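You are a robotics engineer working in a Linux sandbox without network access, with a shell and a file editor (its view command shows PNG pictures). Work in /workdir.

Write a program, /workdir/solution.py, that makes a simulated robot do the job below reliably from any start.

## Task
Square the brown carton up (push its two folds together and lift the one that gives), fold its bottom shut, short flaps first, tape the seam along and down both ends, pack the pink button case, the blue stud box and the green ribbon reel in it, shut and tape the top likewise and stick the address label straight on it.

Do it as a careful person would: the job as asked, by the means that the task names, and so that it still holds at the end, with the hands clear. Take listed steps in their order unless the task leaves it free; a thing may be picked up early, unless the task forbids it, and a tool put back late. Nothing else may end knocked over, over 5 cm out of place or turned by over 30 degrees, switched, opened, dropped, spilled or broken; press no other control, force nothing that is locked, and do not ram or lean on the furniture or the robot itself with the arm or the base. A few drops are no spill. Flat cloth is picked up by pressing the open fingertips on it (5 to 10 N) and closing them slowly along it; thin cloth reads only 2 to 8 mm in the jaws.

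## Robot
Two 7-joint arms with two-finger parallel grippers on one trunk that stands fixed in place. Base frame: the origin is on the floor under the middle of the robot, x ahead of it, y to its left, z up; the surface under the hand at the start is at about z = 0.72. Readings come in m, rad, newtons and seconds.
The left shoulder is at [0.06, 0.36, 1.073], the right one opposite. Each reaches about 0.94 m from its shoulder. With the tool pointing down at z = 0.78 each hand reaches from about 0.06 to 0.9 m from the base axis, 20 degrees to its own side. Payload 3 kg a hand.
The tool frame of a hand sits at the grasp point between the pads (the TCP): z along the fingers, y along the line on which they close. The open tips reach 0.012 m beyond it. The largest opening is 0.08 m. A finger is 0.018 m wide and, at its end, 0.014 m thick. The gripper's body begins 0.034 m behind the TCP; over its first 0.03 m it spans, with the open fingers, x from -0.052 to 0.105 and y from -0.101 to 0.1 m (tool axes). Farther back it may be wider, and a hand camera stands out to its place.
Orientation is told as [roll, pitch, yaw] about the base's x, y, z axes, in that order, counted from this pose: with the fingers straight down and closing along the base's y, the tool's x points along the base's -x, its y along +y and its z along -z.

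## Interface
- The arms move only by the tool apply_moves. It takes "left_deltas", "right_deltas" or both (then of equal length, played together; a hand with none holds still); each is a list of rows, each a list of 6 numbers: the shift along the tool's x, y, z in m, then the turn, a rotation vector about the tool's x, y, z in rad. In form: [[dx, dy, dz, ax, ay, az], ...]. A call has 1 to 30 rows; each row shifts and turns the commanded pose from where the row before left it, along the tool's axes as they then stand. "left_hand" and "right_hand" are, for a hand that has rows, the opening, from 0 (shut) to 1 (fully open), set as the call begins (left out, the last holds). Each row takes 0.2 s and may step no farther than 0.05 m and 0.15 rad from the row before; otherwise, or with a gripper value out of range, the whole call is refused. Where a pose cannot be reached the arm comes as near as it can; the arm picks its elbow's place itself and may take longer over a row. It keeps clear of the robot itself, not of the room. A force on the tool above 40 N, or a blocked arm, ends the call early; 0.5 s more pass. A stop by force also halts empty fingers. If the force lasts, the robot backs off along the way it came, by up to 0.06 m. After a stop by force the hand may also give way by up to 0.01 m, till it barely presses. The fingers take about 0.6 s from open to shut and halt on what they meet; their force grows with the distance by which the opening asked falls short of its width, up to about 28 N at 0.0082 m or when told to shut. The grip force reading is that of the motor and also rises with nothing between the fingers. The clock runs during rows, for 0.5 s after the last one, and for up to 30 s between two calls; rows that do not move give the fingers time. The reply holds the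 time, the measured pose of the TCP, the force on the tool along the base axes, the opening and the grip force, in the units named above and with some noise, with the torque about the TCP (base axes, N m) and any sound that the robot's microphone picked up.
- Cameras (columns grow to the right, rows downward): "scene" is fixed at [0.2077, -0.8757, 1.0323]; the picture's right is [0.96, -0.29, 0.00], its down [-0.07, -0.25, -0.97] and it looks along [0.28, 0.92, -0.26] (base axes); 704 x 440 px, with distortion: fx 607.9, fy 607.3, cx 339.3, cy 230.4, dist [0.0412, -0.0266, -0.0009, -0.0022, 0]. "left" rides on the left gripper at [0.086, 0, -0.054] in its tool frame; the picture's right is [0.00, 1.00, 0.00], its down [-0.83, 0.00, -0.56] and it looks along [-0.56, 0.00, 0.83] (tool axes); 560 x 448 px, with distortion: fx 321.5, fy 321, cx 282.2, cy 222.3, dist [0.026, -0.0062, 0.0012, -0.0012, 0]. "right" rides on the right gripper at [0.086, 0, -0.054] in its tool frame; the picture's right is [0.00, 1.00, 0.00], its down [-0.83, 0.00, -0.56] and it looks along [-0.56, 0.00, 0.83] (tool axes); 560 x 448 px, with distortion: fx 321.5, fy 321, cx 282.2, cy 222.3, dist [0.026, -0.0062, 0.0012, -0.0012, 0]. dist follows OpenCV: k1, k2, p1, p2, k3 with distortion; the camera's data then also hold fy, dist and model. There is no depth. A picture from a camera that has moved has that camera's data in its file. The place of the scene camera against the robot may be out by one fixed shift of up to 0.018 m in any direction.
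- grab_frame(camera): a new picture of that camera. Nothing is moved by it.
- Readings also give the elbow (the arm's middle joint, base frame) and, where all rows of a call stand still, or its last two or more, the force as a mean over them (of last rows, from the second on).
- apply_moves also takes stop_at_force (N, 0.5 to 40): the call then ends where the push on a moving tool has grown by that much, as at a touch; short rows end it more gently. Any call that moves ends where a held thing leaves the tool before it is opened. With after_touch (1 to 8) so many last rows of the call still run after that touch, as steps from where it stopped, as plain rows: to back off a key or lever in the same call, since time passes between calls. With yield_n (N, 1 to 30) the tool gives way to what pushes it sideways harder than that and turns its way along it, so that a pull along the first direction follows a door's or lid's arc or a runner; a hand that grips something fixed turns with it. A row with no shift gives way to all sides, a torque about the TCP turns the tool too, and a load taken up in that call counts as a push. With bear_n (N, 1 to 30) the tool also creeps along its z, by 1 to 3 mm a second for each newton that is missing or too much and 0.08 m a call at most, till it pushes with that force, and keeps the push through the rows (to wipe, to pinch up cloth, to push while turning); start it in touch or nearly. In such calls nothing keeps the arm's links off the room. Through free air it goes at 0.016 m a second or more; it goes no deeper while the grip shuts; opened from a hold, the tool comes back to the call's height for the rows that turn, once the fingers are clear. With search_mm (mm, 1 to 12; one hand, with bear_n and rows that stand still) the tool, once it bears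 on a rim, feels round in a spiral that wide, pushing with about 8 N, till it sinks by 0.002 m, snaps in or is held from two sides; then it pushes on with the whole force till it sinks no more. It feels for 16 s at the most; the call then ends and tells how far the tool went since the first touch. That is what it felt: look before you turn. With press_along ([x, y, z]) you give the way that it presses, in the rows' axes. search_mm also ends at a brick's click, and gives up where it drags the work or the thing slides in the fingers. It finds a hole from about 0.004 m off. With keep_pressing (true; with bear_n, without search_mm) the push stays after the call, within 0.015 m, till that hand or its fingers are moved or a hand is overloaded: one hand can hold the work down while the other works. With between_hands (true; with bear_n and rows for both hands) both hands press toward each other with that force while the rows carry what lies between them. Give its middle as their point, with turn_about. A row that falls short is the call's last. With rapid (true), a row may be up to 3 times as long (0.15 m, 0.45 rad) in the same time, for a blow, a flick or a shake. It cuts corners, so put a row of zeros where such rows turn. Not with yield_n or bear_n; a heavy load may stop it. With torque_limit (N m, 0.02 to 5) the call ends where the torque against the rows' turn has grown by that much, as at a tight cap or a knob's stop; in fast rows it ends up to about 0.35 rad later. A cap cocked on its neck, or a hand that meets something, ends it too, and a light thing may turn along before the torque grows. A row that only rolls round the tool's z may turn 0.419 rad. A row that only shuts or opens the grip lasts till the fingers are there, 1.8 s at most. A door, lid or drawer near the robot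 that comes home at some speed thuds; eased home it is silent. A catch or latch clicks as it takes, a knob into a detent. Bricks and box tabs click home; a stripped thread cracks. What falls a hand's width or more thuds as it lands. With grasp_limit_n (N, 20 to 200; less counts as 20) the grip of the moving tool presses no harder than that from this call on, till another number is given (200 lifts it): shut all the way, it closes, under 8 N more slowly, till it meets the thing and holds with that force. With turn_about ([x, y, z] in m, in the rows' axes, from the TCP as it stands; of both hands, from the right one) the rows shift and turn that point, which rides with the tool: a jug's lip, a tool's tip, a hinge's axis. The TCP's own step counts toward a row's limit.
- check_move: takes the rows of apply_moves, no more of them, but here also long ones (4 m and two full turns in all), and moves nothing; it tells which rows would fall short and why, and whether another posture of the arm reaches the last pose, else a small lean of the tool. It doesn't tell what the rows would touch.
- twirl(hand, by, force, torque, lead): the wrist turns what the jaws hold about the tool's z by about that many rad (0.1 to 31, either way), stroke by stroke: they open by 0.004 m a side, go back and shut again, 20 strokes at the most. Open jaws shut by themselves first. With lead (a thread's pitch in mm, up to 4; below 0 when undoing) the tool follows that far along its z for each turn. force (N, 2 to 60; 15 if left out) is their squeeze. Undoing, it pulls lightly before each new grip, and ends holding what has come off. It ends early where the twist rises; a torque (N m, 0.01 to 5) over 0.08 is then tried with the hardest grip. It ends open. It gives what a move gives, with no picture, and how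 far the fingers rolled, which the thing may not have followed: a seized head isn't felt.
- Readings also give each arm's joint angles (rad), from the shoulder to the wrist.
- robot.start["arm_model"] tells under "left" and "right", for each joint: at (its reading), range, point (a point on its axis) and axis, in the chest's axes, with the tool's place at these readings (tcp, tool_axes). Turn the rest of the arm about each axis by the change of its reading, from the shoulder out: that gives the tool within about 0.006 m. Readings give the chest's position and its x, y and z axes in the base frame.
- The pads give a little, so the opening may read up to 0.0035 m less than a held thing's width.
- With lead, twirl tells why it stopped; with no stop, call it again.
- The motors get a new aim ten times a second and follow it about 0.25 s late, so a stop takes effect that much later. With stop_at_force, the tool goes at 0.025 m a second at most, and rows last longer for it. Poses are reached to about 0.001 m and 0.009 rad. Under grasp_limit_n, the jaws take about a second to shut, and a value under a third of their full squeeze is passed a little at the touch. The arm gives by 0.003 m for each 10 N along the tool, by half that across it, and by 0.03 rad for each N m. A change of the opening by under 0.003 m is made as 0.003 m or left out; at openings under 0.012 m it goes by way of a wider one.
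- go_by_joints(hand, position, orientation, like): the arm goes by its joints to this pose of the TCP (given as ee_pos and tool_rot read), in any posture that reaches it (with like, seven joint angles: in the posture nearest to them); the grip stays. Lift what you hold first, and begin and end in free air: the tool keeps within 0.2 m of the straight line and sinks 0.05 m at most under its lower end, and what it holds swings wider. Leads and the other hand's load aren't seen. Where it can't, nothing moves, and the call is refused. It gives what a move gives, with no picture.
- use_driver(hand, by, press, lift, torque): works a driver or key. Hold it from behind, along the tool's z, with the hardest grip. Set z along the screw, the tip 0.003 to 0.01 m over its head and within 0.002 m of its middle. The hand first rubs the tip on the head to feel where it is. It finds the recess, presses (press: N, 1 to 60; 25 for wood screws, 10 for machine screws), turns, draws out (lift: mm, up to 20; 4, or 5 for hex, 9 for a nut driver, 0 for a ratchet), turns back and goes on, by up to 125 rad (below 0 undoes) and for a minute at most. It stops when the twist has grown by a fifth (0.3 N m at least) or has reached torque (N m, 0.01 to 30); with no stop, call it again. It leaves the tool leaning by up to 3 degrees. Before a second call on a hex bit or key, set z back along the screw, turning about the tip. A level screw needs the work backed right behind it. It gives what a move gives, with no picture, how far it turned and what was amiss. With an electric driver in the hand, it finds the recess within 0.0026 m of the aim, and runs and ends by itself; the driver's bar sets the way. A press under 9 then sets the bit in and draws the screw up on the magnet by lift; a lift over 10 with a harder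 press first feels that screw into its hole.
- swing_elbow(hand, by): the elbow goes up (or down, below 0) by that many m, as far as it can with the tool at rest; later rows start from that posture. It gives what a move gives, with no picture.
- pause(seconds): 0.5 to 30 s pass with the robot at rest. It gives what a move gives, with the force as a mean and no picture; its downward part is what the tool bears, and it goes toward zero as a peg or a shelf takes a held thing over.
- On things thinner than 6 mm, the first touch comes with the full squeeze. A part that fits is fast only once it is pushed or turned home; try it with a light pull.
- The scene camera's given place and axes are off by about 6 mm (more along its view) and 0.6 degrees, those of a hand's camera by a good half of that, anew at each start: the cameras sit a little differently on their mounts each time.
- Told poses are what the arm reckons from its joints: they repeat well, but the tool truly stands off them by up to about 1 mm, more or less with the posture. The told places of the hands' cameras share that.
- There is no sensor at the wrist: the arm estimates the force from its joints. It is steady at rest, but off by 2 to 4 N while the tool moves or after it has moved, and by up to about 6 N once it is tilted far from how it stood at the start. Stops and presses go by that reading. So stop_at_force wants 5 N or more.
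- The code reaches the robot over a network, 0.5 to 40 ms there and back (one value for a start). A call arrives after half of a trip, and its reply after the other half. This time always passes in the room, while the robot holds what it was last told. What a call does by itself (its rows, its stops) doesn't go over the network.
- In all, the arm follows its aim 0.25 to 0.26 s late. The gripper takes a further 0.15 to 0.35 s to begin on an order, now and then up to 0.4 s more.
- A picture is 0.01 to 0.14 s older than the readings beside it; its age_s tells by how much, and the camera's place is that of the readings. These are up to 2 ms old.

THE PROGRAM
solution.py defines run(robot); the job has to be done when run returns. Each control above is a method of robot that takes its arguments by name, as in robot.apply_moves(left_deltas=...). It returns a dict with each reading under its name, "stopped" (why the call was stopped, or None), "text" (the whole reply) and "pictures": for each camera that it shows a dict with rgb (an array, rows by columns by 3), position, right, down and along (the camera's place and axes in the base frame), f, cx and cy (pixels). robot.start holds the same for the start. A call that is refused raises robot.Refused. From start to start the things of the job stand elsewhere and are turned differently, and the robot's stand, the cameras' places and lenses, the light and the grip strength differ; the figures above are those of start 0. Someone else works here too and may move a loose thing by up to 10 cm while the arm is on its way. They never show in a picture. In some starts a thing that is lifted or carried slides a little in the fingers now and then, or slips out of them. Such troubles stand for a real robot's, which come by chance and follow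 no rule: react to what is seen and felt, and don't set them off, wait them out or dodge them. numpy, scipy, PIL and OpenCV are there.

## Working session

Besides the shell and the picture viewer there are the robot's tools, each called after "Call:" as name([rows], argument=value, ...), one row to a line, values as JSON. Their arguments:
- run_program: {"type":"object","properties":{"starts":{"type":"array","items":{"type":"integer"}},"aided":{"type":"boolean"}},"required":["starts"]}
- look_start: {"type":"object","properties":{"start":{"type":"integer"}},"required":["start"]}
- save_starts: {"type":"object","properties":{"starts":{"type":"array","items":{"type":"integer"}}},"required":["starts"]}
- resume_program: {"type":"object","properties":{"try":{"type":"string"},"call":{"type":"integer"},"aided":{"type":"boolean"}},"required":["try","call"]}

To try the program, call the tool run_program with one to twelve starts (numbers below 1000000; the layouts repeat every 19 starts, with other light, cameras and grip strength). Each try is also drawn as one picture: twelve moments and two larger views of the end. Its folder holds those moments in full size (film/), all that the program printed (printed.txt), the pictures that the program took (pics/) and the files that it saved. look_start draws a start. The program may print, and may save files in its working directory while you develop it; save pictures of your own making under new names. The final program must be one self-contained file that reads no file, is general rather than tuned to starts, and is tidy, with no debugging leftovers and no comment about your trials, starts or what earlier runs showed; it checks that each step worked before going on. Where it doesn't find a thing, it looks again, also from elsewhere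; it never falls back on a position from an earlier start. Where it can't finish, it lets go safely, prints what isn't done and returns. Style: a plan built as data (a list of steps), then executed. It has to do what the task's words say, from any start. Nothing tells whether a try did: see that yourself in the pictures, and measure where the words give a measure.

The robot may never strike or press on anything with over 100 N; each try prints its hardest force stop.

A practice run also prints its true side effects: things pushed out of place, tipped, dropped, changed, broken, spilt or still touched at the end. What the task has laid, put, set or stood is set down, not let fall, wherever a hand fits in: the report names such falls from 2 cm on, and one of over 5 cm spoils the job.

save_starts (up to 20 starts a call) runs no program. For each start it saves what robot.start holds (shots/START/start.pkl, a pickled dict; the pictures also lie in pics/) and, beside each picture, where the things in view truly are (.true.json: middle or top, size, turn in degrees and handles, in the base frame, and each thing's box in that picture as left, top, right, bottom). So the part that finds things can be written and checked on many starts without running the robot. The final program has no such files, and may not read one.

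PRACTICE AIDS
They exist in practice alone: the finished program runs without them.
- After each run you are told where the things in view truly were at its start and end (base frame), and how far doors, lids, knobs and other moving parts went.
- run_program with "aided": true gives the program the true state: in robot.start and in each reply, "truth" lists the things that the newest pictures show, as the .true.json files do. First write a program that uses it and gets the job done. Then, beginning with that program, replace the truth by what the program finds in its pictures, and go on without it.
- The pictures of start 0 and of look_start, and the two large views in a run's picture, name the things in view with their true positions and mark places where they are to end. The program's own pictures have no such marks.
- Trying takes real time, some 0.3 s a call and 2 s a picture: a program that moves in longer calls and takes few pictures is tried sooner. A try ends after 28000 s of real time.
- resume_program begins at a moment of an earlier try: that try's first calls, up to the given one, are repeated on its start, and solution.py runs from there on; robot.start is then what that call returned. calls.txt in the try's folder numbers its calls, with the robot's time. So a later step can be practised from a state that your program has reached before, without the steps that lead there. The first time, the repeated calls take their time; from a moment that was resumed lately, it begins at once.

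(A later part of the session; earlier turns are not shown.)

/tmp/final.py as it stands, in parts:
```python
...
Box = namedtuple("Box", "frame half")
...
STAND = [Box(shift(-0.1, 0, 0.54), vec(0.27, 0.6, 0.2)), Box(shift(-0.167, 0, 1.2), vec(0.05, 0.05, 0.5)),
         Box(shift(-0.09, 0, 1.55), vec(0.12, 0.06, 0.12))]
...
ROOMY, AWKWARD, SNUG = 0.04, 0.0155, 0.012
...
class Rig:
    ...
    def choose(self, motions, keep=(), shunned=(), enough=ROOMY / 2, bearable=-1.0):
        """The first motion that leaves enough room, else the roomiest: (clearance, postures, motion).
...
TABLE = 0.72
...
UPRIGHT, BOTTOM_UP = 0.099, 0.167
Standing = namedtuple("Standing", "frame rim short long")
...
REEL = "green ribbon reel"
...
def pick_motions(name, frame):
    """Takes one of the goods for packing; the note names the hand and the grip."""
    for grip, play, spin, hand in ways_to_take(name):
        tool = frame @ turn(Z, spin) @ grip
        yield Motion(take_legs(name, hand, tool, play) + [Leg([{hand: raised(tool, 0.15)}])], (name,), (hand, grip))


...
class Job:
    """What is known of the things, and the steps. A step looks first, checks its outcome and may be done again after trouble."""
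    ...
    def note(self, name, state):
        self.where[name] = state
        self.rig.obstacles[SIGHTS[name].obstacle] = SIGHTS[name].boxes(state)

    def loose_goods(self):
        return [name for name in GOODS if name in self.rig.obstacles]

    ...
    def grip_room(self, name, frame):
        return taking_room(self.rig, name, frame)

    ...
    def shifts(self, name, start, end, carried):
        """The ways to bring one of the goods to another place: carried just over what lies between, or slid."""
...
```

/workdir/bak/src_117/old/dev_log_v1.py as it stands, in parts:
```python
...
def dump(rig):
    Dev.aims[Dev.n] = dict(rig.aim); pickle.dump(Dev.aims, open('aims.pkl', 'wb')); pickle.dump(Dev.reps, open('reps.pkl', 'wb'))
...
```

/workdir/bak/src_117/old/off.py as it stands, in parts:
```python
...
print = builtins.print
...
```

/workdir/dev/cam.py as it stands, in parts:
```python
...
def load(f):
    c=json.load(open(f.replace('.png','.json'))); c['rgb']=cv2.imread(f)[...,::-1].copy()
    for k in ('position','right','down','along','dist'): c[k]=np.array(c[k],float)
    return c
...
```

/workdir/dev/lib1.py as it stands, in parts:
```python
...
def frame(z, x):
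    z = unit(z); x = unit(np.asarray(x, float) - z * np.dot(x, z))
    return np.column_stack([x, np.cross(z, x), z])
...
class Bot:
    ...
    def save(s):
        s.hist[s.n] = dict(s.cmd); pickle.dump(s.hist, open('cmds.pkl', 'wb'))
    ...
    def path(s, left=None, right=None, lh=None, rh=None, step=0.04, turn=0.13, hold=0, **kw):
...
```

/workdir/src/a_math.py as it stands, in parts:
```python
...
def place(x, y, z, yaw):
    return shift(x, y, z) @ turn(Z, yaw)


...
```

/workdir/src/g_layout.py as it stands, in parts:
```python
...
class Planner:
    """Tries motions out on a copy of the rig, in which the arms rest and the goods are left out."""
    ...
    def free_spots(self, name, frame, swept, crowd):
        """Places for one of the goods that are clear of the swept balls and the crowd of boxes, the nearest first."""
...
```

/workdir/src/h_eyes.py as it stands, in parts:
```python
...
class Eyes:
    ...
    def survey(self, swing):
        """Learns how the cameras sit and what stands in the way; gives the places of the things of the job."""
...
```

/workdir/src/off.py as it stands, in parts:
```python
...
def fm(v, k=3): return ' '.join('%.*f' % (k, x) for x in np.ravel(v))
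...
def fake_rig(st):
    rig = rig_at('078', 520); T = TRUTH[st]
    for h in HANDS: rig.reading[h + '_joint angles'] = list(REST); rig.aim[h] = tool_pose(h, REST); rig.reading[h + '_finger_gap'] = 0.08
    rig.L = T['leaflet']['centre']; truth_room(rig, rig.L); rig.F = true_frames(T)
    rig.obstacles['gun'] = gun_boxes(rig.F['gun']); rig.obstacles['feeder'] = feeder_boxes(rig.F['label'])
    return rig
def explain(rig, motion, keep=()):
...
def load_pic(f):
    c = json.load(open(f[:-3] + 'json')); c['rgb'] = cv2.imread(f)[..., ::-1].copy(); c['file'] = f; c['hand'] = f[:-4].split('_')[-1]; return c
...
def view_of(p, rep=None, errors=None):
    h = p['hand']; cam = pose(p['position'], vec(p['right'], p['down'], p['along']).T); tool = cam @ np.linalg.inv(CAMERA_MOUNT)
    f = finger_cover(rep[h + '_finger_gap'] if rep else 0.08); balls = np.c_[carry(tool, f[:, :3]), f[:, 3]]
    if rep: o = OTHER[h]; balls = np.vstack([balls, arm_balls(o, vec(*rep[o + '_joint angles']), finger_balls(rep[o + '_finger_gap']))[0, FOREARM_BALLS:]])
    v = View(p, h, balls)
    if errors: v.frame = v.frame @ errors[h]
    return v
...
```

View /workdir/runs/118_start106/film.png

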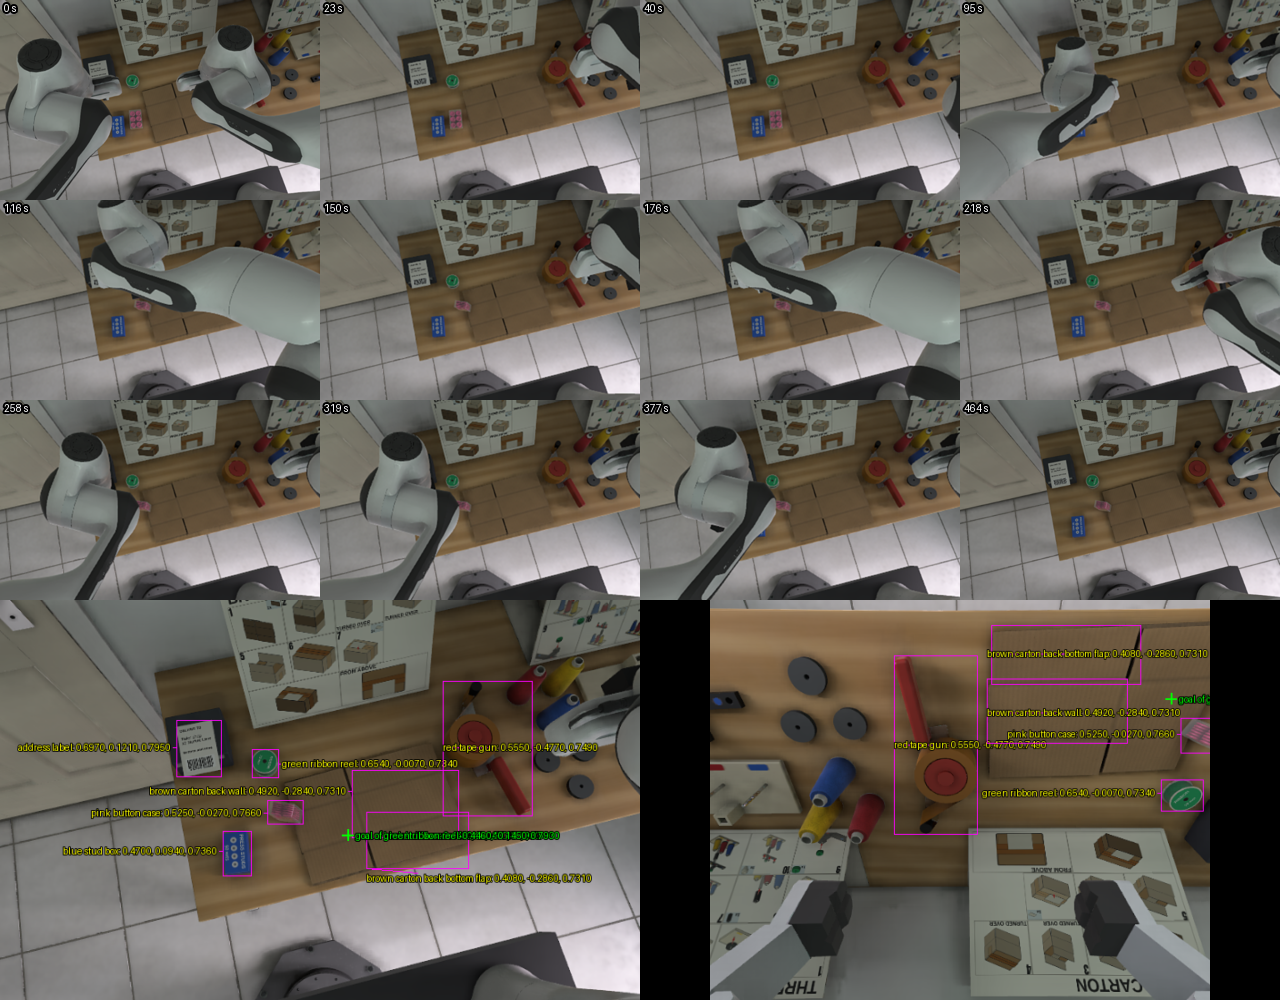

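View /workdir/runs/118_start105/film.png

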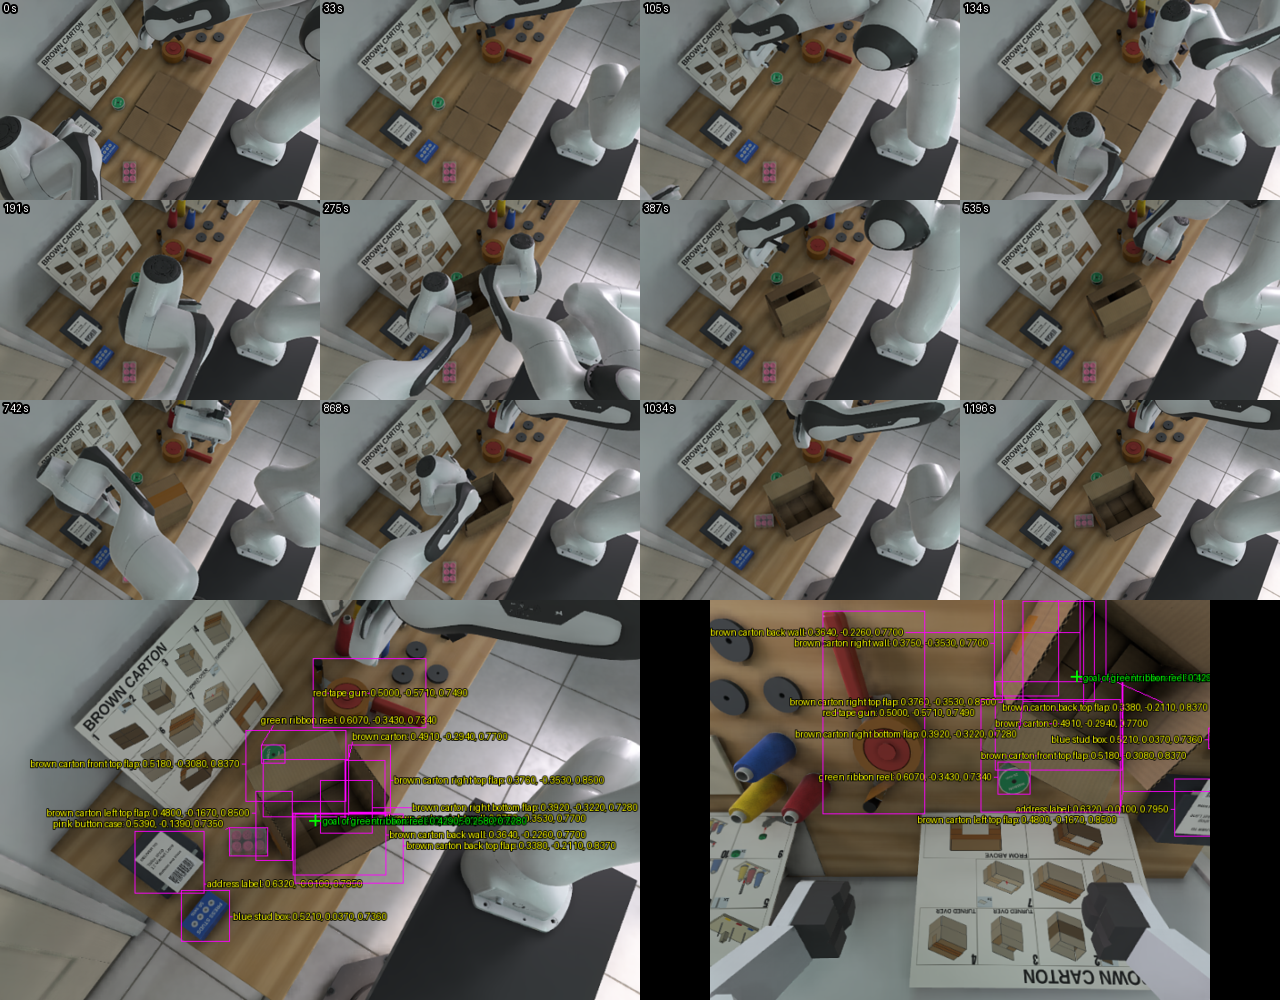

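```bash
cd /workdir/src; sed -n 100,235p d_see.py; grep -n "def goods_boxes" -A12 e_things.py; grep -n "def load_balls" -A16 e_things.py; grep -n "def drum" -A8 e_things.py d_see.py; grep -n "def blend\|def apart\|def yaw_of\|def place" -A7 a_math.py
```

```text
                self.fields[tint, 0] = field * (self.clear / level)[..., None]
        return self.fields[tint, blur]

    def response(self, tint, blur, pixels, normals):
        values, doubled = sample(self.field(tint, blur), pixels), normals ** 2
        return values[..., 0] * doubled.real + values[..., 1] * doubled.imag


def mount_errors(views):
    """How the hands' cameras truly sit: so that the rays to features that two views share meet."""
    sift, features, pairs = cv2.SIFT_create(1200, contrastThreshold=0.02), [], []
    for view in views:
        grey = cv2.createCLAHE(2, (4, 4)).apply(cv2.cvtColor(view.rgb, cv2.COLOR_RGB2GRAY))
        spots, marks = sift.detectAndCompute(grey, np.uint8(view.clear))
        features.append((vec(*((*spot.pt, 1) for spot in spots)) - (0.25, 0.25, 0), marks))
    for i, j in itertools.combinations(range(len(views)), 2):
        matches = cv2.BFMatcher().knnMatch(features[i][1], features[j][1], 2)
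        matches = np.array([(a.queryIdx, a.trainIdx) for a, b in matches if a.distance < 0.8 * b.distance], int).reshape(-1, 2)
        pairs.append([(k, features[k][0][column] @ np.linalg.inv(views[k].lens).T) for k, column in zip((i, j), matches.T)])
    spread = np.array([MOUNT_SPREAD] * 2 + [POSE_SPREAD] * len(views))

    def misses(values):
        """By how many pixels the rays miss each other; features that are not on the table don't count."""
        errors, result = values.reshape(-1, 6) * spread, []
        frames = [view.frame @ small_pose(errors[HANDS.index(view.hand)] + error) for view, error in zip(views, errors[2:])]
        for pair in pairs:
            first, second = (rays @ frames[k][:3, :3].T for k, rays in pair)
            base, normal = frames[pair[1][0]][:3, 3] - frames[pair[0][0]][:3, 3], np.cross(first, second)
            size = np.linalg.norm(normal, axis=1)
            depths = vec(*((np.cross(base, rays) * normal).sum(1) for rays in (first, second))) / size ** 2
            miss = views[0].lens[0, 0] * (normal @ base) / size / np.hypot(*depths)
            result.append(np.where(np.abs(depths - 0.5).max(0) < 0.35, miss, 99))
        return np.concatenate(result)

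    values = np.zeros(spread.size)
    for gate in (8, 3, 1.2, 0.8):
        used = np.abs(misses(values)) < gate
        values = least_squares(lambda each: np.r_[np.tanh(misses(each)[used] / gate) * 2, each], values, max_nfev=5).x
    return {hand: small_pose(error * MOUNT_SPREAD) for hand, error in zip(HANDS, values.reshape(-1, 6))}


def ray_hits(eye, points, boxes):
    """Whether the way from the eye to each point leads through one of the boxes."""
    hit = np.zeros(len(points), bool)
    for frame, half in boxes:
        start, slopes = (eye - frame[:3, 3]) @ frame[:3, :3], 1 / ((points - eye) @ frame[:3, :3] + 1e-12)
        middle, reach = -start * slopes, half * np.abs(slopes)
        hit |= np.maximum((middle - reach).max(1), 0) < np.minimum((middle + reach).min(1), 1)
    return hit


class Wireframe:
    """Points along the edges of a shape: a function that gives boxes for the angles of its hinges."""

    def __init__(self, shape, angles, tint):
        self.shape, self.tint = shape, tint
        halves = np.array([box.half for box in shape(angles)])
        self.spacing = np.clip(halves.sum() / 100, 0.003, 0.011)
        rows = []
        for (owner, half), axis, signs in itertools.product(enumerate(halves), range(3), itertools.product((-1, 1), repeat=2)):
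            along, first, second = np.roll(np.eye(3), -axis, 0) * vec(1, *signs)[:, None]
            count = int(2 * half[axis] / self.spacing)
            rows += [(owner, (first + second + along * (2 * k + 1 - count) / count) * half, along, first, second) for k in range(count)]
        self.owners, *self.local = map(np.array, zip(*rows))

    def placed(self, frame, angles):
        """The boxes, and the points with the directions of their edges and of the two faces that meet there."""
        boxes = [Box(frame @ box.frame, box.half) for box in self.shape(angles)]
        frames = np.array([box.frame for box in boxes])[self.owners]
        points, *directions = (np.einsum("nij,nj->ni", frames[:, :3, :3], local) for local in self.local)
        return boxes, points + frames[:, :3, 3], *directions

    def visible(self, frame, angles, views):
        """Points and directions, and for each view which of the points lie on an outer edge that faces it."""
        boxes, points, along, first, second = self.placed(frame, angles)
        beside = np.pad([points + 0.001 * a - 0.0005 * b for a, b in ((first, second), (second, first))], ((0, 0), (0, 0), (0, 1)))
        outer = box_gap(beside.swapaxes(0, 1), boxes) > 0
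        return points, along, [outer & ~ray_hits(view.frame[:3, 3], points + 0.0002 * (first + second), boxes) for view in views]

    def scores(self, views, frame, angles, blur, shifts=np.zeros((1, 3)), every=1):
        """The summed edge response for each shift of the shape, and the number of points in sight."""
        points, along, seen = self.visible(frame, angles, views)
        total = count = 0
        for view, chosen in zip(views, seen):
            chosen = np.flatnonzero(chosen)[::every]
            if len(chosen):
                pixels, normals = view.normals(points[chosen] + shifts[:, None], along[chosen])
                total = total + view.response(self.tint, blur, pixels, normals).sum(1)
                count = count + sample(view.clear, pixels).sum(1)
        return total + np.zeros(len(shifts)), count

    def search(self, views, frame, angles, shifts, swing, step, keep):
        """The best few places, well apart, among a frame's shifts along its axes and its turns by up to the swing."""
        points, shifts = self.placed(np.eye(4), angles)[1], shifts @ frame[:3, :3].T
        middle = shift(*points.mean(0))
        count = math.ceil(math.radians(swing) * 1.3 * np.linalg.norm(points.std(0)[:2]) / step)
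        frames = [frame @ middle @ turn(Z, yaw) @ np.linalg.inv(middle) for yaw in np.linspace(-swing, swing, 2 * count + 1)]
        blur = round(0.45 * step * views[0].lens[0, 0] / min(np.linalg.norm(view.frame[:3, 3] - frame[:3, 3]) for view in views))
        rated = [self.scores(views, each, angles, blur, shifts, math.ceil(1.2 * step / self.spacing)) for each in frames]
        table = np.array([total / np.sqrt(count + 20) for total, count in rated])
        for _ in range(keep):
            row, column = np.unravel_index(table.argmax(), table.shape)
            yield shift(*shifts[column]) @ frames[row]
            table[max(row - 1, 0):row + 2, np.linalg.norm(shifts - shifts[column], axis=1) < 1.5 * step] = -np.inf

    def refine(self, views, frame, angles, widths):
        """Draws the shape onto the edges near it, looking ever less far across them."""
        for widest, narrowest in zip(widths, widths[1:]):
            points, along, seen = self.visible(frame, angles, views)
            nudges = np.eye(3 + len(angles)) * np.r_[0.001, 0.001, 0.5, np.ones(len(angles))]
            nudged = np.array([self.placed(frame @ place(*nudge[:2], 0, nudge[2]), angles + nudge[3:])[1] for nudge in nudges])
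            slopes, profiles = [], []
            for view, chosen in zip(views, seen):
                if chosen.any():
                    pixels, normals = view.normals(points[chosen], along[chosen])
                    strides = normals * view.lens[0, 0] / view.project(points[chosen])[1]
                    slopes.append(((view.project(nudged[:, chosen])[0] - pixels) / (strides + 1e-9)).real.T)
                    profiles.append(view.response(self.tint, 0, pixels[:, None] + strides[:, None] * ACROSS, normals[:, None]))
            if not slopes:
                break
            slopes, profiles, change = np.vstack(slopes), np.maximum(np.vstack(profiles), 0) ** 2, np.zeros(len(nudges))
            for width in np.geomspace(widest, narrowest, 10):
                window = profiles * np.exp(-0.5 * ((ACROSS - np.float32(slopes @ change)[:, None]) / np.float32(width)) ** 2)
                stiffness = slopes.T @ (slopes * window.sum(1)[:, None]) + 1e-6 * np.eye(len(change))
                change = np.linalg.solve(stiffness, slopes.T @ (window @ ACROSS))
            change = change @ nudges
            frame, angles = frame @ place(*change[:2], 0, change[2]), angles + change[3:]
        total, count = self.scores(views, frame, angles, 1)
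        return Fit((total[0] - 0.1 * np.sum(count)) * self.spacing, total[0] / (np.sum(count) + 1), frame, angles)

    def swing(self, views, fit, index, values):
        """The fit with one hinge at another of the values, if that is clearly better."""
        trials = [fit.angles] + [np.where(np.arange(len(fit.angles)) == index, value, fit.angles) for value in values]
        rated = [self.scores(views, fit.frame, angles, 3) for angles in trials]
        gains = vec(*(total[0] - 0.08 * np.sum(count) for total, count in rated))
        return fit._replace(angles=trials[np.argmax(gains + 2 * (np.arange(len(gains)) == 0))])
92:def goods_boxes(name, frame):
93-    """A little smaller than the thing, since a hand may pass close by it."""
94-    half = GOODS[name] - (0.004, 0.004, 0)
95-    if name == REEL:
96-        return [Box(frame @ turn(Z, angle), half * (0.97, 0.4, 1)) for angle in (0, 45, 90, 135)]
97-    return [Box(frame, half)]
98-
99-
100-def drooped(grip, angle):
101-    """A grip on the handle after the gun's nose has sunk; only in GUN_GRIP does the hand's camera prop the handle against that."""
102-    return grip @ turn(Y, angle * np.sign(grip[0, 0]))
103-
104-
105:def load_balls(name, grip):
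106-    """Balls of a thing as they ride with the tool that holds it by the grip; the label hangs from the fingers."""
107-    if name == "label":
108-        return LABEL_BALLS
109-    firm = name in GOODS or min(apart(grip, each) for each in (GUN_GRIP, HEAD_GRIP)) < 0.004
110-    balls = goods_balls(*GOODS[name]) if name in GOODS else GUN_BALLS
111-    grips = [grip] if firm else [grip, drooped(grip, DROOP)]
112-    return np.vstack([np.c_[carry(np.linalg.inv(each), balls[:, :3]), balls[:, 3]] for each in grips])
113-
114-
115-def goods_balls(half_x, half_y, half_z):
116-    return np.array([(a * (half_x - half_z), b * (half_y - half_z), 0, half_z * 1.2) for a in (-1, 0, 1) for b in (-1, 1)])
117-
118-
119-def panels(shear, bottom=(0, 0, 0, 0), top=(0, 0, 0, 0)):
120-    """The carton's walls and flaps as it lies on a long wall, with its top toward x and its short walls risen by the shear.
121-
e_things.py:159:def drum(frame, radius, half_height, count=8):
e_things.py-160-    half = vec(radius * cos(90 / count), radius * sin(90 / count), half_height)
e_things.py-161-    return [Box(frame @ turn(Z, 180 * k / count), half) for k in range(count)]
49:def place(x, y, z, yaw):
50-    return shift(x, y, z) @ turn(Z, yaw)
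51-
52-
53:def yaw_of(frame):
54-    return math.degrees(math.atan2(frame[1, 0], frame[0, 0]))
55-
56-
57-def carry(frame, points):
58-    return np.asarray(points, float) @ frame[:3, :3].T + frame[:3, 3]
59-
60-
--
67:def apart(first, second, lever=0.1):
68-    """How far two poses differ, for points that lie a lever's length from their origins."""
69-    delta = difference(first, second)
70-    return np.linalg.norm(delta[:3]) + lever * np.linalg.norm(delta[3:])
71-
72-
73:def blend(start, end, part):
74-    delta = difference(start, end) * part
75-    return start @ pose(delta[:3], Rotation.from_rotvec(delta[3:]).as_matrix())
76-
77-
78-def subdivide(starts, paths, step, angle):
79-    """Cuts the paths of one or both hands into equally many small steps."""
80-    result = {hand: [] for hand in paths}
```

```bash
cd /workdir/src; sed -n 1,60p off.py | cut -c1-200; sed -n 75,112p ../runs/118_start106/calls.txt | tr '\n' ';'; cat ../runs/118_start106/pics/085_left.json | head -c 900; ls ../runs/118_start105/pics | grep png | tail -32 | tr '\n' ' '
```

```text
"""offline helpers: exec(open('/workdir/src/off.py').read())"""
import os, sys, builtins, pickle, glob, time
os.makedirs('/tmp/off', exist_ok=True); os.chdir('/tmp/off')
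for f in sorted(glob.glob('/workdir/src/[a-w]_*.py')): exec(compile(open(f).read(), f, 'exec'))
np.set_printoptions(precision=4, suppress=True, linewidth=160)
def fm(v, k=3): return ' '.join('%.*f' % (k, x) for x in np.ravel(v))
class Fake:
    class Refused(Exception): pass
    def __init__(s, start): s.start = start
def rig_at(run, n):
    d = glob.glob('/workdir/runs/%s*' % run)[0]
    return Rig(Fake(pickle.load(open(d + '/reps.pkl', 'rb'))[n]))
TRUTH = pickle.load(open('/workdir/src/truth19.pkl', 'rb'))
def truth_room(rig, L):
    rig.obstacles['table'] = [Box(shift(L[0] - 0.2, L[1] - 0.6, 0.62), vec(0.29, 1.01, 0.1))]
    rig.obstacles['leaflet'] = leaflet_boxes(shift(L[0] - 0.098, L[1], 0.72))
    rig.obstacles['clutter'] = [Box(shift(L[0] + x, L[1] + y, 0.72), vec(0.022, 0.022, 0.11)) for x, y in ((-0.161, -0.408), (-0.241, -0.45), (-0.161, -0.493))]
def true_frames(T):
    F = lambda n, z, a=0: place(*T[n]['centre'][:2], z, T[n]['yaw'] + a)
    out = {n: F(n, 0.72 + h[2]) for n, h in GOODS.items() if n in T}
    if 'red tape gun' in T: out['gun'] = F('red tape gun', 0.749) @ shift(0.1415, -0.0505)
    if 'address label' in T: out['label'] = F('address label', 0.795, 90)
    if 'brown carton' in T: out['flat'] = F('brown carton', 0.72, 90)
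    return out
def fake_rig(st):
    rig = rig_at('078', 520); T = TRUTH[st]
    for h in HANDS: rig.reading[h + '_joint angles'] = list(REST); rig.aim[h] = tool_pose(h, REST); rig.reading[h + '_finger_gap'] = 0.08
    rig.L = T['leaflet']['centre']; truth_room(rig, rig.L); rig.F = true_frames(T)
    rig.obstacles['gun'] = gun_boxes(rig.F['gun']); rig.obstacles['feeder'] = feeder_boxes(rig.F['label'])
    return rig
def explain(rig, motion, keep=()):
    if motion is None: return 'unreachable'
    room, goals = rig.rate(motion, keep); work = motion.work; paths = paths_of(motion.legs)
    if goals is None: return 'unreachable'
    steps = subdivide({h: p[0] for h, p in paths.items()}, paths, 0.03, 0.14); out = []; B = {}
    for h in paths:
        on = subdivide({h: paths[h][-1]}, {h: motion.onward.get(h, paths[h][-1:])}, 0.03, 0.14)[h]
        q = follow(h, goals.get(h, rig.joints(h)), steps[h] + on)[0]; b = rig.balls(h, q, rig.widest(h, motion)); n = len(b); B[h] = b[:len(steps[h]) + 1]
        for name, boxes in rig.obstacles.items():
            hi = WRIST_BALLS if name in work else ARM_BALLS + len(HAND_BALLS) if (name == 'table' and work) else b.shape[1]
            g = box_gap(b[:, BASE_BALLS:hi, None], boxes); k = np.unravel_index(g.argmin(), g.shape); out.append((g.min(), '%s:%s b%d @%d%%' % (h[0], name, k[1] + BASE_BALLS, 100 * k[0] / n)))
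        g = own_gap(b); out.append((g.min(), '%s:own @%d%%' % (h[0], 100 * g.argmin() / n)))
        mg = joint_margin(q).min(); sw = np.abs(np.diff(q, axis=0)).max(); extra = locals().get('extra', '') + (' [%s m%.2f s%.1f]' % (h[0], mg, sw) if mg < 0.1 or sw > 0.5 else '')
    if len(paths) == 2: g = ball_gap(B['left'], B['right']) - ARMS_APART; out.append((g.min(), 'arms @%d%%' % (100 * g.argmin() / len(g))))
    return '; '.join('%d %s' % (1000 * g, t) for g, t in sorted(out)[:2]) + extra
def ev(rig, boxes, motions, gun=False, **k):
    rig.obstacles['carton'] = boxes; g = rig.obstacles['gun']
    if gun: rig.load['right'] = load_balls('tape gun', GUN_GRIP); del rig.obstacles['gun']; rig.reading['right_finger_gap'] = 0.022
    r, q, m = rig.choose(motions, **k); rig.last = (m, explain(rig, m) if getattr(rig, 'loud', 0) else '')
    rig.load['right'] = NOTHING; rig.obstacles['gun'] = g; rig.reading['right_finger_gap'] = 0.08
    return r
def sv(rig, c, f, *a, **k): return ev(rig, standing_boxes(c), f(c, *a), **k)
def ogrid(title, xs, ys, fs):
    print(title, '  cols y =', fm(ys, 2))
    for x in xs: print('  x=%.2f ' % x + ' | '.join(' '.join(('%3d' % max(-99, 1000 * r) if r > -0.9 else '  .') for r in (f(x, y) for y in ys)) for f in fs), flush=True)
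class _U(pickle.Unpickler):
    def persistent_load(self, i): return None if i[0] == 'rig' else globals()[i[0]](*i[1])
import io
def loads(b): return _U(io.BytesIO(b)).load()
def data(run): return loads(open(glob.glob('/workdir/runs/%s/data.pkl' % run)[0], 'rb').read())
75 137.7 s go_by_joints;76 138.8 s apply_moves;77 138.9 s grab_frame;78 141.1 s go_by_joints;79 142.2 s apply_moves;80 142.2 s grab_frame;81 143.7 s go_by_joints;82 145.8 s go_by_joints;83 147.6 s go_by_joints;84 149.6 s go_by_joints;85 150.8 s apply_moves;86 150.8 s grab_frame;87 152.3 s go_by_joints;88 153.8 s go_by_joints;89 154.9 s apply_moves;90 154.9 s grab_frame;91 156.4 s go_by_joints;92 157.9 s go_by_joints;93 159.1 s apply_moves;94 159.1 s grab_frame;95 163.4 s go_by_joints;96 165.1 s go_by_joints;97 166.8 s go_by_joints;98 168.7 s apply_moves;99 168.7 s grab_frame;100 171.7 s go_by_joints;101 173.4 s go_by_joints;102 175.9 s go_by_joints;103 177.0 s apply_moves;104 177.0 s grab_frame;105 181.4 s go_by_joints;106 183.8 s go_by_joints;107 185.4 s go_by_joints;108 187.3 s apply_moves;109 187.3 s grab_frame;110 192.4 s go_by_joints;111 193.5 s apply_moves;112 193.5 s grab_frame;{"position": [0.5046, 0.0326, 1.0391], "right": [0.7056, 0.7086, -0.0044], "down": [0.6932, -0.6891, 0.2111], "along": [0.1465, -0.1519, -0.9775], "f": 321.5, "cx": 282.2, "cy": 222.3, "fy": 321.0, "dist": [0.026, -0.0062, 0.0012, -0.0012, 0], "model": "radial", "age_s": 0.109}499_right.png 509_left.png 524_left.png 525_right.png 532_left.png 533_right.png 543_left.png 544_right.png 550_left.png 559_left.png 564_right.png 568_left.png 573_left.png 577_left.png 580_left.png 585_right.png 589_right.png 593_right.png 598_left.png 604_right.png 611_left.png 612_right.png 617_left.png 620_left.png 626_right.png 633_left.png 634_right.png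 639_left.png 642_left.png 648_right.png 655_left.png 656_right.png 
```

```bash
cd /workdir/src; sed -n 60,146p off.py | cut -c1-220; sed -n 1,60p d_see.py; sed -n 50,76p ../runs/118_start106/calls.txt | tr '\n' ';'; python3 - <<'E'
from PIL import Image
fs=['106/pics/061_left','106/pics/064_left','106/pics/069_left','106/pics/073_left','106/pics/079_right','106/pics/085_left']
im=Image.new('RGB',(560*3,448*2))
for k,f in enumerate(fs): im.paste(Image.open('/workdir/runs/118_start'+f+'.png'),(560*(k%3),448*(k//3)))
im.save('/tmp/m.png')
E
```

```text
def data(run): return loads(open(glob.glob('/workdir/runs/%s/data.pkl' % run)[0], 'rb').read())
def job_at(run, n):
    s = loads(pickle.load(open(glob.glob('/workdir/runs/%s/states.pkl' % run)[0], 'rb'))[n][1])
    job = Job(Fake(data(run)['reps'][n])); vars(job).update(s['job']); vars(job.rig).update(s['rig']); vars(job.eyes).update(s['eyes']); return job
def trace(run, a, b, hands=HANDS, frame=None):
    D = data(run)['reps']
    for n in range(a, b + 1):
        r = D[n]
        if r['control'] == 'grab_frame': continue
        for h in hands:
            aim = D[n + 1]['aim'][h] if n + 1 in D else r['aim'][h]; p = vec(*r[h + '_ee_pos'])
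            print(n, r['control'][:5], 't=%.1f' % r['t'], h[0], 'p', fm(p, 4), 'e', fm((p - aim[:3, 3]) * 1000, 1), 'F', fm(r[h + '_wrist_force'], 1), 'g', r[h + '_finger_gap'], 'q', fm(r[h + '_joint angles'], 2) if join
def pic_files(run):
    """call number -> picture file"""
    d = glob.glob('/workdir/runs/%s' % run)[0]; D = data(run)['reps']
    calls = [n for n in sorted(D) if D[n]['control'] == 'grab_frame']
    files = sorted((f for f in glob.glob(d + '/pics/*.png') if not os.path.basename(f).startswith('000')), key=lambda f: int(os.path.basename(f).split('_')[0]))
    return dict(zip(calls[::-1], files[::-1]))
def mont(items, cols=3, scale=0.7, out='/tmp/m.png'):
    ims = []
    for it in items:
        label, im = it if isinstance(it, tuple) else (os.path.basename(it), cv2.imread(it))
        im = cv2.resize(im, None, fx=scale, fy=scale, interpolation=cv2.INTER_AREA if scale < 1 else cv2.INTER_CUBIC); cv2.putText(im, str(label), (4, 14), 0, 0.5, (0, 255, 255), 1); ims.append(im)
    h, w = max(i.shape[0] for i in ims), max(i.shape[1] for i in ims); M = np.zeros((h * math.ceil(len(ims) / cols), w * cols, 3), np.uint8)
    for k, im in enumerate(ims): M[k // cols * h:k // cols * h + im.shape[0], k % cols * w:k % cols * w + im.shape[1]] = im
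    cv2.imwrite(out, M)
def show(run, calls, **k):
    P = pic_files(run); mont([(n, cv2.imread(P[n])) for n in calls if n in P], **k)
import json
def load_pic(f):
    c = json.load(open(f[:-3] + 'json')); c['rgb'] = cv2.imread(f)[..., ::-1].copy(); c['file'] = f; c['hand'] = f[:-4].split('_')[-1]; return c
def survey_pics(st):
    d = glob.glob('/workdir/runs/07[01]_start%d' % st)[0]
    return [load_pic(f) for f in sorted(glob.glob(d + '/pics/*.png')) if not os.path.basename(f).startswith('000')]
def view_of(p, rep=None, errors=None):
    h = p['hand']; cam = pose(p['position'], vec(p['right'], p['down'], p['along']).T); tool = cam @ np.linalg.inv(CAMERA_MOUNT)
    f = finger_cover(rep[h + '_finger_gap'] if rep else 0.08); balls = np.c_[carry(tool, f[:, :3]), f[:, 3]]
    if rep: o = OTHER[h]; balls = np.vstack([balls, arm_balls(o, vec(*rep[o + '_joint angles']), finger_balls(rep[o + '_finger_gap']))[0, FOREARM_BALLS:]])
    v = View(p, h, balls)
    if errors: v.frame = v.frame @ errors[h]
    return v
class Run:
    def __init__(s, name):
        s.name = name; s.D = data(name); s.P = pic_files(name); f = '/tmp/off/cal_%s.pkl' % name
        if not os.path.exists(f): pickle.dump(mount_errors([view_of(load_pic(s.P[n]), s.D['reps'][n]) for n in sorted(s.P)[:6]]), open(f, 'wb'))
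        s.errors = pickle.load(open(f, 'rb'))
    def views(s, calls): return [view_of(load_pic(s.P[n]), s.D['reps'][n], s.errors) for n in calls]
def overlay(view, wire, frame, angles, k=2, crop=None, gain=1.4):
    im = cv2.resize(np.uint8(np.clip(view.rgb[..., ::-1] * (gain * 0.6 + 0.4 * view.clear[..., None] * gain), 0, 255)), None, fx=k, fy=k, interpolation=cv2.INTER_CUBIC)
    p, a, seen = wire.visible(frame, angles, [view]); px = view.project(p[seen[0]])[0]
    for q in px:
        if abs(q) < 3000: cv2.circle(im, (int(((q.real + .5) * k - .5) * 8), int(((q.imag + .5) * k - .5) * 8)), 8, (255, 255, 0), -1, cv2.LINE_AA, 3)
    if crop:
        c = ((px.real.max() + px.real.min()) / 2 * k, (px.imag.max() + px.imag.min()) / 2 * k); im = cv2.getRectSubPix(im, (crop, crop), (float(round(c[0])) + .5, float(round(c[1])) + .5))
    return im
def surveyed(run, k=0):
    """a Job after the survey of a run, without the places"""
    f = '/tmp/off/sv_%s_%d.pkl' % (run, k); D = data(run); P = pic_files(run); calls = sorted(P)[9 * k:9 * k + 9]
    job = Job(Fake(D['reps'][calls[-1]]))
    if not os.path.exists(f):
        job.eyes.sweep = lambda **_: [view_of(load_pic(P[n]), D['reps'][n]) for n in calls]
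        found = job.eyes.survey(0); pickle.dump((found, {n: [tuple(b) for b in bs] for n, bs in job.rig.obstacles.items()}, job.eyes.table), open(f, 'wb'))
    found, obs, job.eyes.table = pickle.load(open(f, 'rb')); job.rig.obstacles = {n: [Box(*b) for b in bs] for n, bs in obs.items()}
    for n, s in found.items(): job.note(n, s)
    for h in HANDS: job.rig.reading[h + '_joint angles'] = list(REST); job.rig.aim[h] = tool_pose(h, REST)
    return job
def layout_job(st):
    """a Job after a survey from the pictures of 070/071, with true cones"""
    f = '/tmp/off/lay_%d.pkl' % st
    if not os.path.exists(f):
        P = survey_pics(st); V = [view_of(P[k]) for k in (0, 1, 2, 4, 5, 6)]; E = pickle.load(open('/tmp/off/cal_s%d.pkl' % st, 'rb'))
        for v in V: v.frame = v.frame @ E[v.hand]
        t = table_corner(V); pickle.dump((t, {n: discover(n, V, t) for n in SIGNS}), open(f, 'wb'))
    table, found = pickle.load(open(f, 'rb')); rig = fake_rig(st); job = Job(rig.robot); job.rig = job.eyes.rig = rig; job.eyes.table = table
    rig.obstacles.update(table=table_boxes(table), wall=wall_boxes(table), leaflet=leaflet_boxes(found.pop('leaflet')))
    rig.obstacles['clutter'] += [Box(shift(rig.L[0] + x, rig.L[1] + y, 0.72), vec(0.025, 0.025, 0.012)) for x, y in ((-0.331, -0.412), (-0.326, -0.5), (-0.406, -0.46))]
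    for n, s in found.items(): job.note(n, s)
    return job
def tape_trace(run, a, b=None):
    DD = data(run); D = DD['reps']; S = pickle.load(open('/workdir/runs/%s/states.pkl' % run, 'rb')); n0 = max(k for k in S if k <= a); L = np.linalg.inv(lid(loads(S[n0][1])['job']['where']['carton']))
    T = lambda r: pose(r['right_ee_pos'], Rotation.from_euler('xyz', r['right_tool_rot']).as_matrix()) @ DOWN
    lk = [l for l in DD['looks'] if l[1] == 'held gun' and n0 < l[2][0]][0]; grip = turn(X, 90) @ np.linalg.inv(lk[5].frame) @ T(D[lk[2][0]])
    for n in range(a + 1, (b or min(k for k in [*S, max(D)] if k > a)) + 1):
        r = D[n]
        if r['control'] != 'apply_moves' or n + 1 not in D: continue
        g = L @ T(r) @ np.linalg.inv(grip); ga = L @ D[n + 1]['aim']['right'] @ np.linalg.inv(grip); new = n - 1 not in D or r.get('heard') is not D[n - 1].get('heard')
        print(n, 'roller', fm(g[:3, 3] * 1000, 0), 'aim', fm(ga[1:3, 3] * 1000, 0), 'slope %.0f' % math.degrees(math.atan2(-g[2, 0], g[1, 0])), 'F', fm(L[:3, :3] @ r['right_wrist_force'], 0), 'g', r['right_finger_gap'], 


# ---------------------------------------------------------------- pictures, and shapes fitted to their edges

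TABLE = 0.72
CAMERA_MOUNT = shift(0.0865, 0, -0.0535) @ turn(Y, -34.1) @ turn(Z, 90)
MOUNT_SPREAD = vec(0.002, 0.002, 0.005, 0.0035, 0.0035, 0.0035)
POSE_SPREAD = vec(0.0004, 0.0004, 0.0004, 0.0006, 0.0006, 0.0006)
TONE_AXES = np.float32([(1 / 3, 1 / 3, 1 / 3), (2, 0, -2), (1.5, -3, 1.5)])
ACROSS = np.arange(-0.016, 0.0161, 0.0004, dtype=np.float32)
Fit = namedtuple("Fit", "score support frame angles")


def viewpoint(target, distance, tilt, yaw):
    """Tool pose whose camera sees the target from that far, tilted from the vertical toward the yaw's direction."""
    camera = place(*target, yaw) @ turn(Y, -tilt) @ DOWN @ turn(Z, 90) @ shift(z=-distance)
    return camera @ np.linalg.inv(CAMERA_MOUNT)


def small_pose(values):
    return pose(values[:3], Rotation.from_rotvec(values[3:]).as_matrix())


def blurred(image, width):
    return cv2.GaussianBlur(image, (0, 0), width)


def sample(image, pixels):
    """An image's values at pixels given as complex numbers; zero outside it."""
    rows = np.atleast_2d(pixels)
    values = cv2.remap(image, np.float32(rows.real), np.float32(rows.imag), cv2.INTER_LINEAR)
    return values.reshape(pixels.shape + image.shape[2:])


def colour(hue, least, most=9):
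    """A tint: it tells how surely each pixel has a colour. Hues go by the red and blue that it has more than green."""
    def tint(tones):
        red, green, blue = cv2.split(tones)
        along = (red - green) * cos(hue) + (blue - green) * sin(hue)
        aside = (blue - green) * cos(hue) - (red - green) * sin(hue)
        strength = np.minimum(along - 2 * np.maximum(np.abs(aside) - 0.25 * along, 0) - least, most - along)
        return np.clip(0.5 + strength / least, 0, 1)

    return tint


WOOD, BARE_WOOD, TAPE, RED = colour(-64, 0.17), colour(-64, 0.17, 0.62), colour(-61, 0.52), colour(-5, 0.45)
PINK, BLUE, GREEN = colour(21, 0.16, 0.66), colour(125, 0.22), colour(202, 0.25)


def paper(tones):
    return np.float32((tones.mean(2) > np.median(tones) - 0.2) & (np.ptp(tones, axis=2) < 0.3))


def by_dark_grey(tones):
    """Where a pixel is not wood and has a dark grey patch near it."""
    level = tones.mean(2)
    dark = np.uint8((level < np.median(level) - 0.3) & (np.ptp(tones, axis=2) < 0.3))
    return cv2.dilate(cv2.erode(dark, np.ones((9, 9))), np.ones((121, 121))) * (1 - WOOD(tones))

50 95.9 s grab_frame;51 98.2 s go_by_joints;52 99.3 s apply_moves;53 99.3 s grab_frame;54 101.4 s go_by_joints;55 103.0 s go_by_joints;56 104.1 s apply_moves;57 104.2 s grab_frame;58 108.0 s go_by_joints;59 109.2 s apply_moves;60 109.2 s grab_frame;61 112.0 s go_by_joints;62 113.7 s go_by_joints;63 116.1 s go_by_joints;64 117.9 s apply_moves;65 117.9 s grab_frame;66 122.2 s go_by_joints;67 124.6 s go_by_joints;68 126.2 s go_by_joints;69 128.1 s apply_moves;70 128.1 s grab_frame;71 132.9 s go_by_joints;72 134.1 s apply_moves;73 134.1 s grab_frame;74 135.9 s go_by_joints;75 137.7 s go_by_joints;76 138.8 s apply_moves;
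```

View /tmp/m.png

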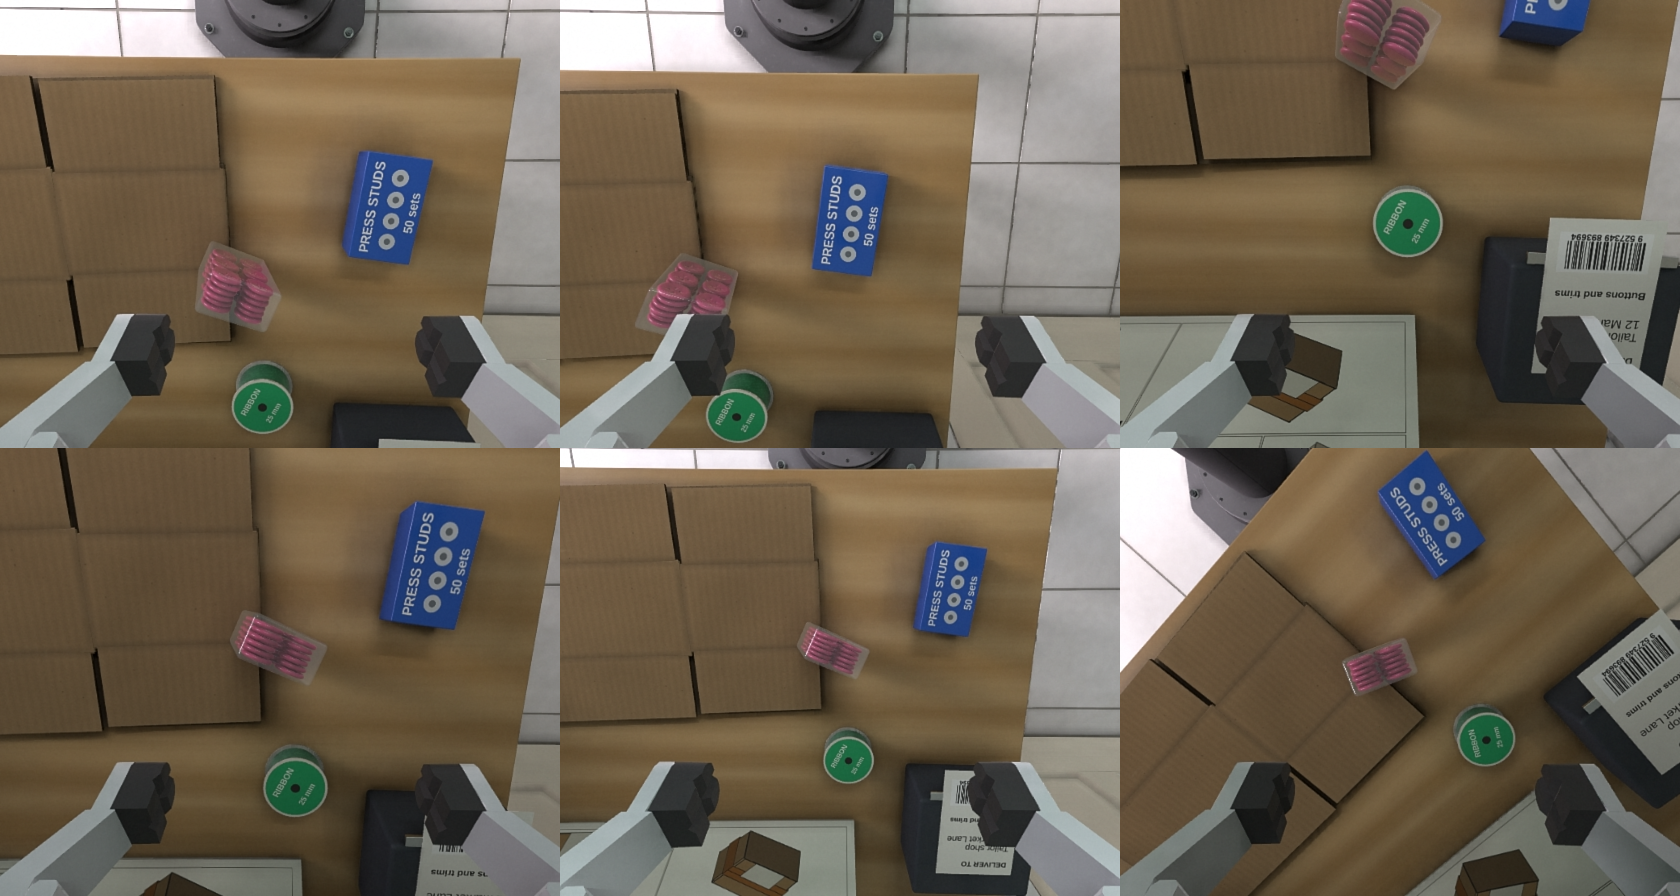

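```bash
cd /workdir; cat > /tmp/h118.py <<'E'
exec(open('/workdir/src/off.py').read())
def pics_of(run):
    return [f for f in sorted(glob.glob('/workdir/runs/%s/pics/*.png' % run)) if not os.path.basename(f).startswith('000')]
def job_of(run):
    f = '/tmp/off/fin_%s.pkl' % run; rig = fake_rig(0); job = Job(rig.robot); job.rig = job.eyes.rig = rig; rig.obstacles = {'stand': STAND}
    if not os.path.exists(f):
        job.eyes.sweep = lambda **_: [view_of(load_pic(p)) for p in pics_of(run)[:9]]
        found = job.eyes.survey(0); pickle.dump((found, {n: [tuple(b) for b in bs] for n, bs in job.rig.obstacles.items()}, job.eyes.table, job.eyes.errors), open(f, 'wb'))
    found, obs, job.eyes.table, job.eyes.errors = pickle.load(open(f, 'rb')); job.rig.obstacles = {n: [Box(*b) for b in bs] for n, bs in obs.items()}
    for n, s in found.items(): job.note(n, s)
    return job
E
cat > /tmp/t105.py <<'E'
exec(open('/tmp/h118.py').read())
job = job_of('118_start105'); rig = job.rig; P='pink button case'
work = place(0.429,-0.258,TABLE,-29)
job.note('carton', Standing(work, UPRIGHT, 0, -58)); job.note(P, place(0.539,-0.139,0.735,-145))
job.note('blue stud box', place(0.521,0.037,0.736,87)); job.note(REEL, place(0.607,-0.343,0.734,0))
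t=time.time(); print('grip room', job.grip_room(P, job.where[P]), time.time()-t)
r,q,m = rig.choose(pick_motions(P, job.where[P])); print(r, explain(rig,m))
start=job.where[P]; crowd=[box for key in (*job.loose_goods(),'carton') if key!=P for box in rig.obstacles[key]]
for k,spot in enumerate(Planner(rig).free_spots(P,start,np.zeros((1,4)),crowd)):
    ms=list(job.shifts(P,start,spot,False))
    if ms:
        r,q,m=rig.choose(ms,enough=SNUG)
        print(k, fm(spot[:2,3]), len(ms), 'room there %.3f'%job.grip_room(P,spot), 'slide %.3f'%r, explain(rig,m),flush=True)
    if k>60 or time.time()-t>25: break
print([ (fm(b.frame[:3,3]),fm(b.half)) for b in rig.obstacles['carton']])
E
OMP_NUM_THREADS=1 python3 /tmp/t105.py & python3 - <<'E'
import glob
from PIL import Image
print(open('/workdir/runs/118_start109/calls.txt').read().split('\n')[395:440])
print(sorted(glob.glob('/workdir/runs/118_start109/film/*')))
E
wait
```

```text
['396 770.7 s grab_frame', '397 772.6 s apply_moves', '398 774.2 s apply_moves', '399 775.8 s pause', '400 776.9 s apply_moves', '401 779.6 s apply_moves', '402 781.9 s go_by_joints', '403 784.0 s go_by_joints', '404 785.7 s go_by_joints', '405 787.5 s go_by_joints', '406 788.6 s apply_moves', '407 788.7 s grab_frame', '408 792.4 s go_by_joints', '409 794.4 s go_by_joints', '410 796.2 s go_by_joints', '411 798.7 s apply_moves', '412 800.2 s apply_moves', '413 802.4 s apply_moves', '414 803.2 s apply_moves', '415 805.4 s apply_moves', '416 806.2 s apply_moves', '417 807.8 s apply_moves', '418 809.3 s pause', '419 813.0 s apply_moves', '420 815.1 s go_by_joints', '421 817.1 s go_by_joints', '422 818.2 s apply_moves', '423 818.2 s grab_frame', '424 820.3 s go_by_joints', '425 821.9 s go_by_joints', '426 823.0 s apply_moves', '427 823.0 s grab_frame',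 '428 825.7 s go_by_joints', '429 827.4 s go_by_joints', '430 829.1 s go_by_joints', '431 830.9 s go_by_joints', '432 832.0 s apply_moves', '433 832.0 s grab_frame', '434 832.0 s grab_frame', '435 837.0 s go_by_joints', '436 838.7 s go_by_joints', '437 840.5 s go_by_joints', '438 842.2 s go_by_joints', '439 844.5 s apply_moves', '440 844.5 s grab_frame']
['/workdir/runs/118_start109/film/00_0s.png', '/workdir/runs/118_start109/film/01_34s.png', '/workdir/runs/118_start109/film/02_105s.png', '/workdir/runs/118_start109/film/03_153s.png', '/workdir/runs/118_start109/film/04_216s.png', '/workdir/runs/118_start109/film/05_301s.png', '/workdir/runs/118_start109/film/06_462s.png', '/workdir/runs/118_start109/film/07_634s.png', '/workdir/runs/118_start109/film/08_829s.png', '/workdir/runs/118_start109/film/09_969s.png', '/workdir/runs/118_start109/film/10_1156s.png', '/workdir/runs/118_start109/film/11_1316s.png']
grip room -0.004000005386769721 0.1408390998840332
-0.004000005386769721 -4 l:feeder b53 @58%; 10 l:carton b46 @47%
1 0.569 -0.139 48 room there -0.004 slide -0.004 -4 l:carton b47 @42%; 4 l:feeder b54 @47%
7 0.539 -0.109 48 room there -0.005 slide -0.004 -4 l:carton b47 @42%; 6 l:feeder b54 @42%
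20 0.509 -0.094 48 room there -0.005 slide -0.004 -4 l:carton b47 @42%; 6 l:feeder b54 @42%
26 0.599 -0.139 48 room there -0.007 slide -0.004 -4 l:carton b47 @42%; 5 l:feeder b54 @47%
32 0.539 -0.079 48 room there -0.005 slide -0.004 -4 l:carton b47 @42%; 6 l:feeder b54 @42%
41 0.614 -0.169 48 room there 0.001 slide -0.004 -4 l:carton b47 @42%; 5 l:feeder b54 @47%
47 0.509 -0.064 48 room there -0.005 slide -0.004 -4 l:carton b47 @42%; 0 l:feeder b41 @63%
56 0.479 -0.079 48 room there -0.005 slide -0.004 -4 l:carton b47 @42%; 6 l:feeder b54 @42%
[('0.429 -0.258 0.769', '0.073 0.108 0.050'), ('0.519 -0.308 0.838', '0.002 0.108 0.036'), ('0.339 -0.208 0.838', '0.002 0.108 0.036'), ('0.480 -0.166 0.851', '0.002 0.073 0.036'), ('0.378 -0.350 0.851', '0.002 0.073 0.036')]
```

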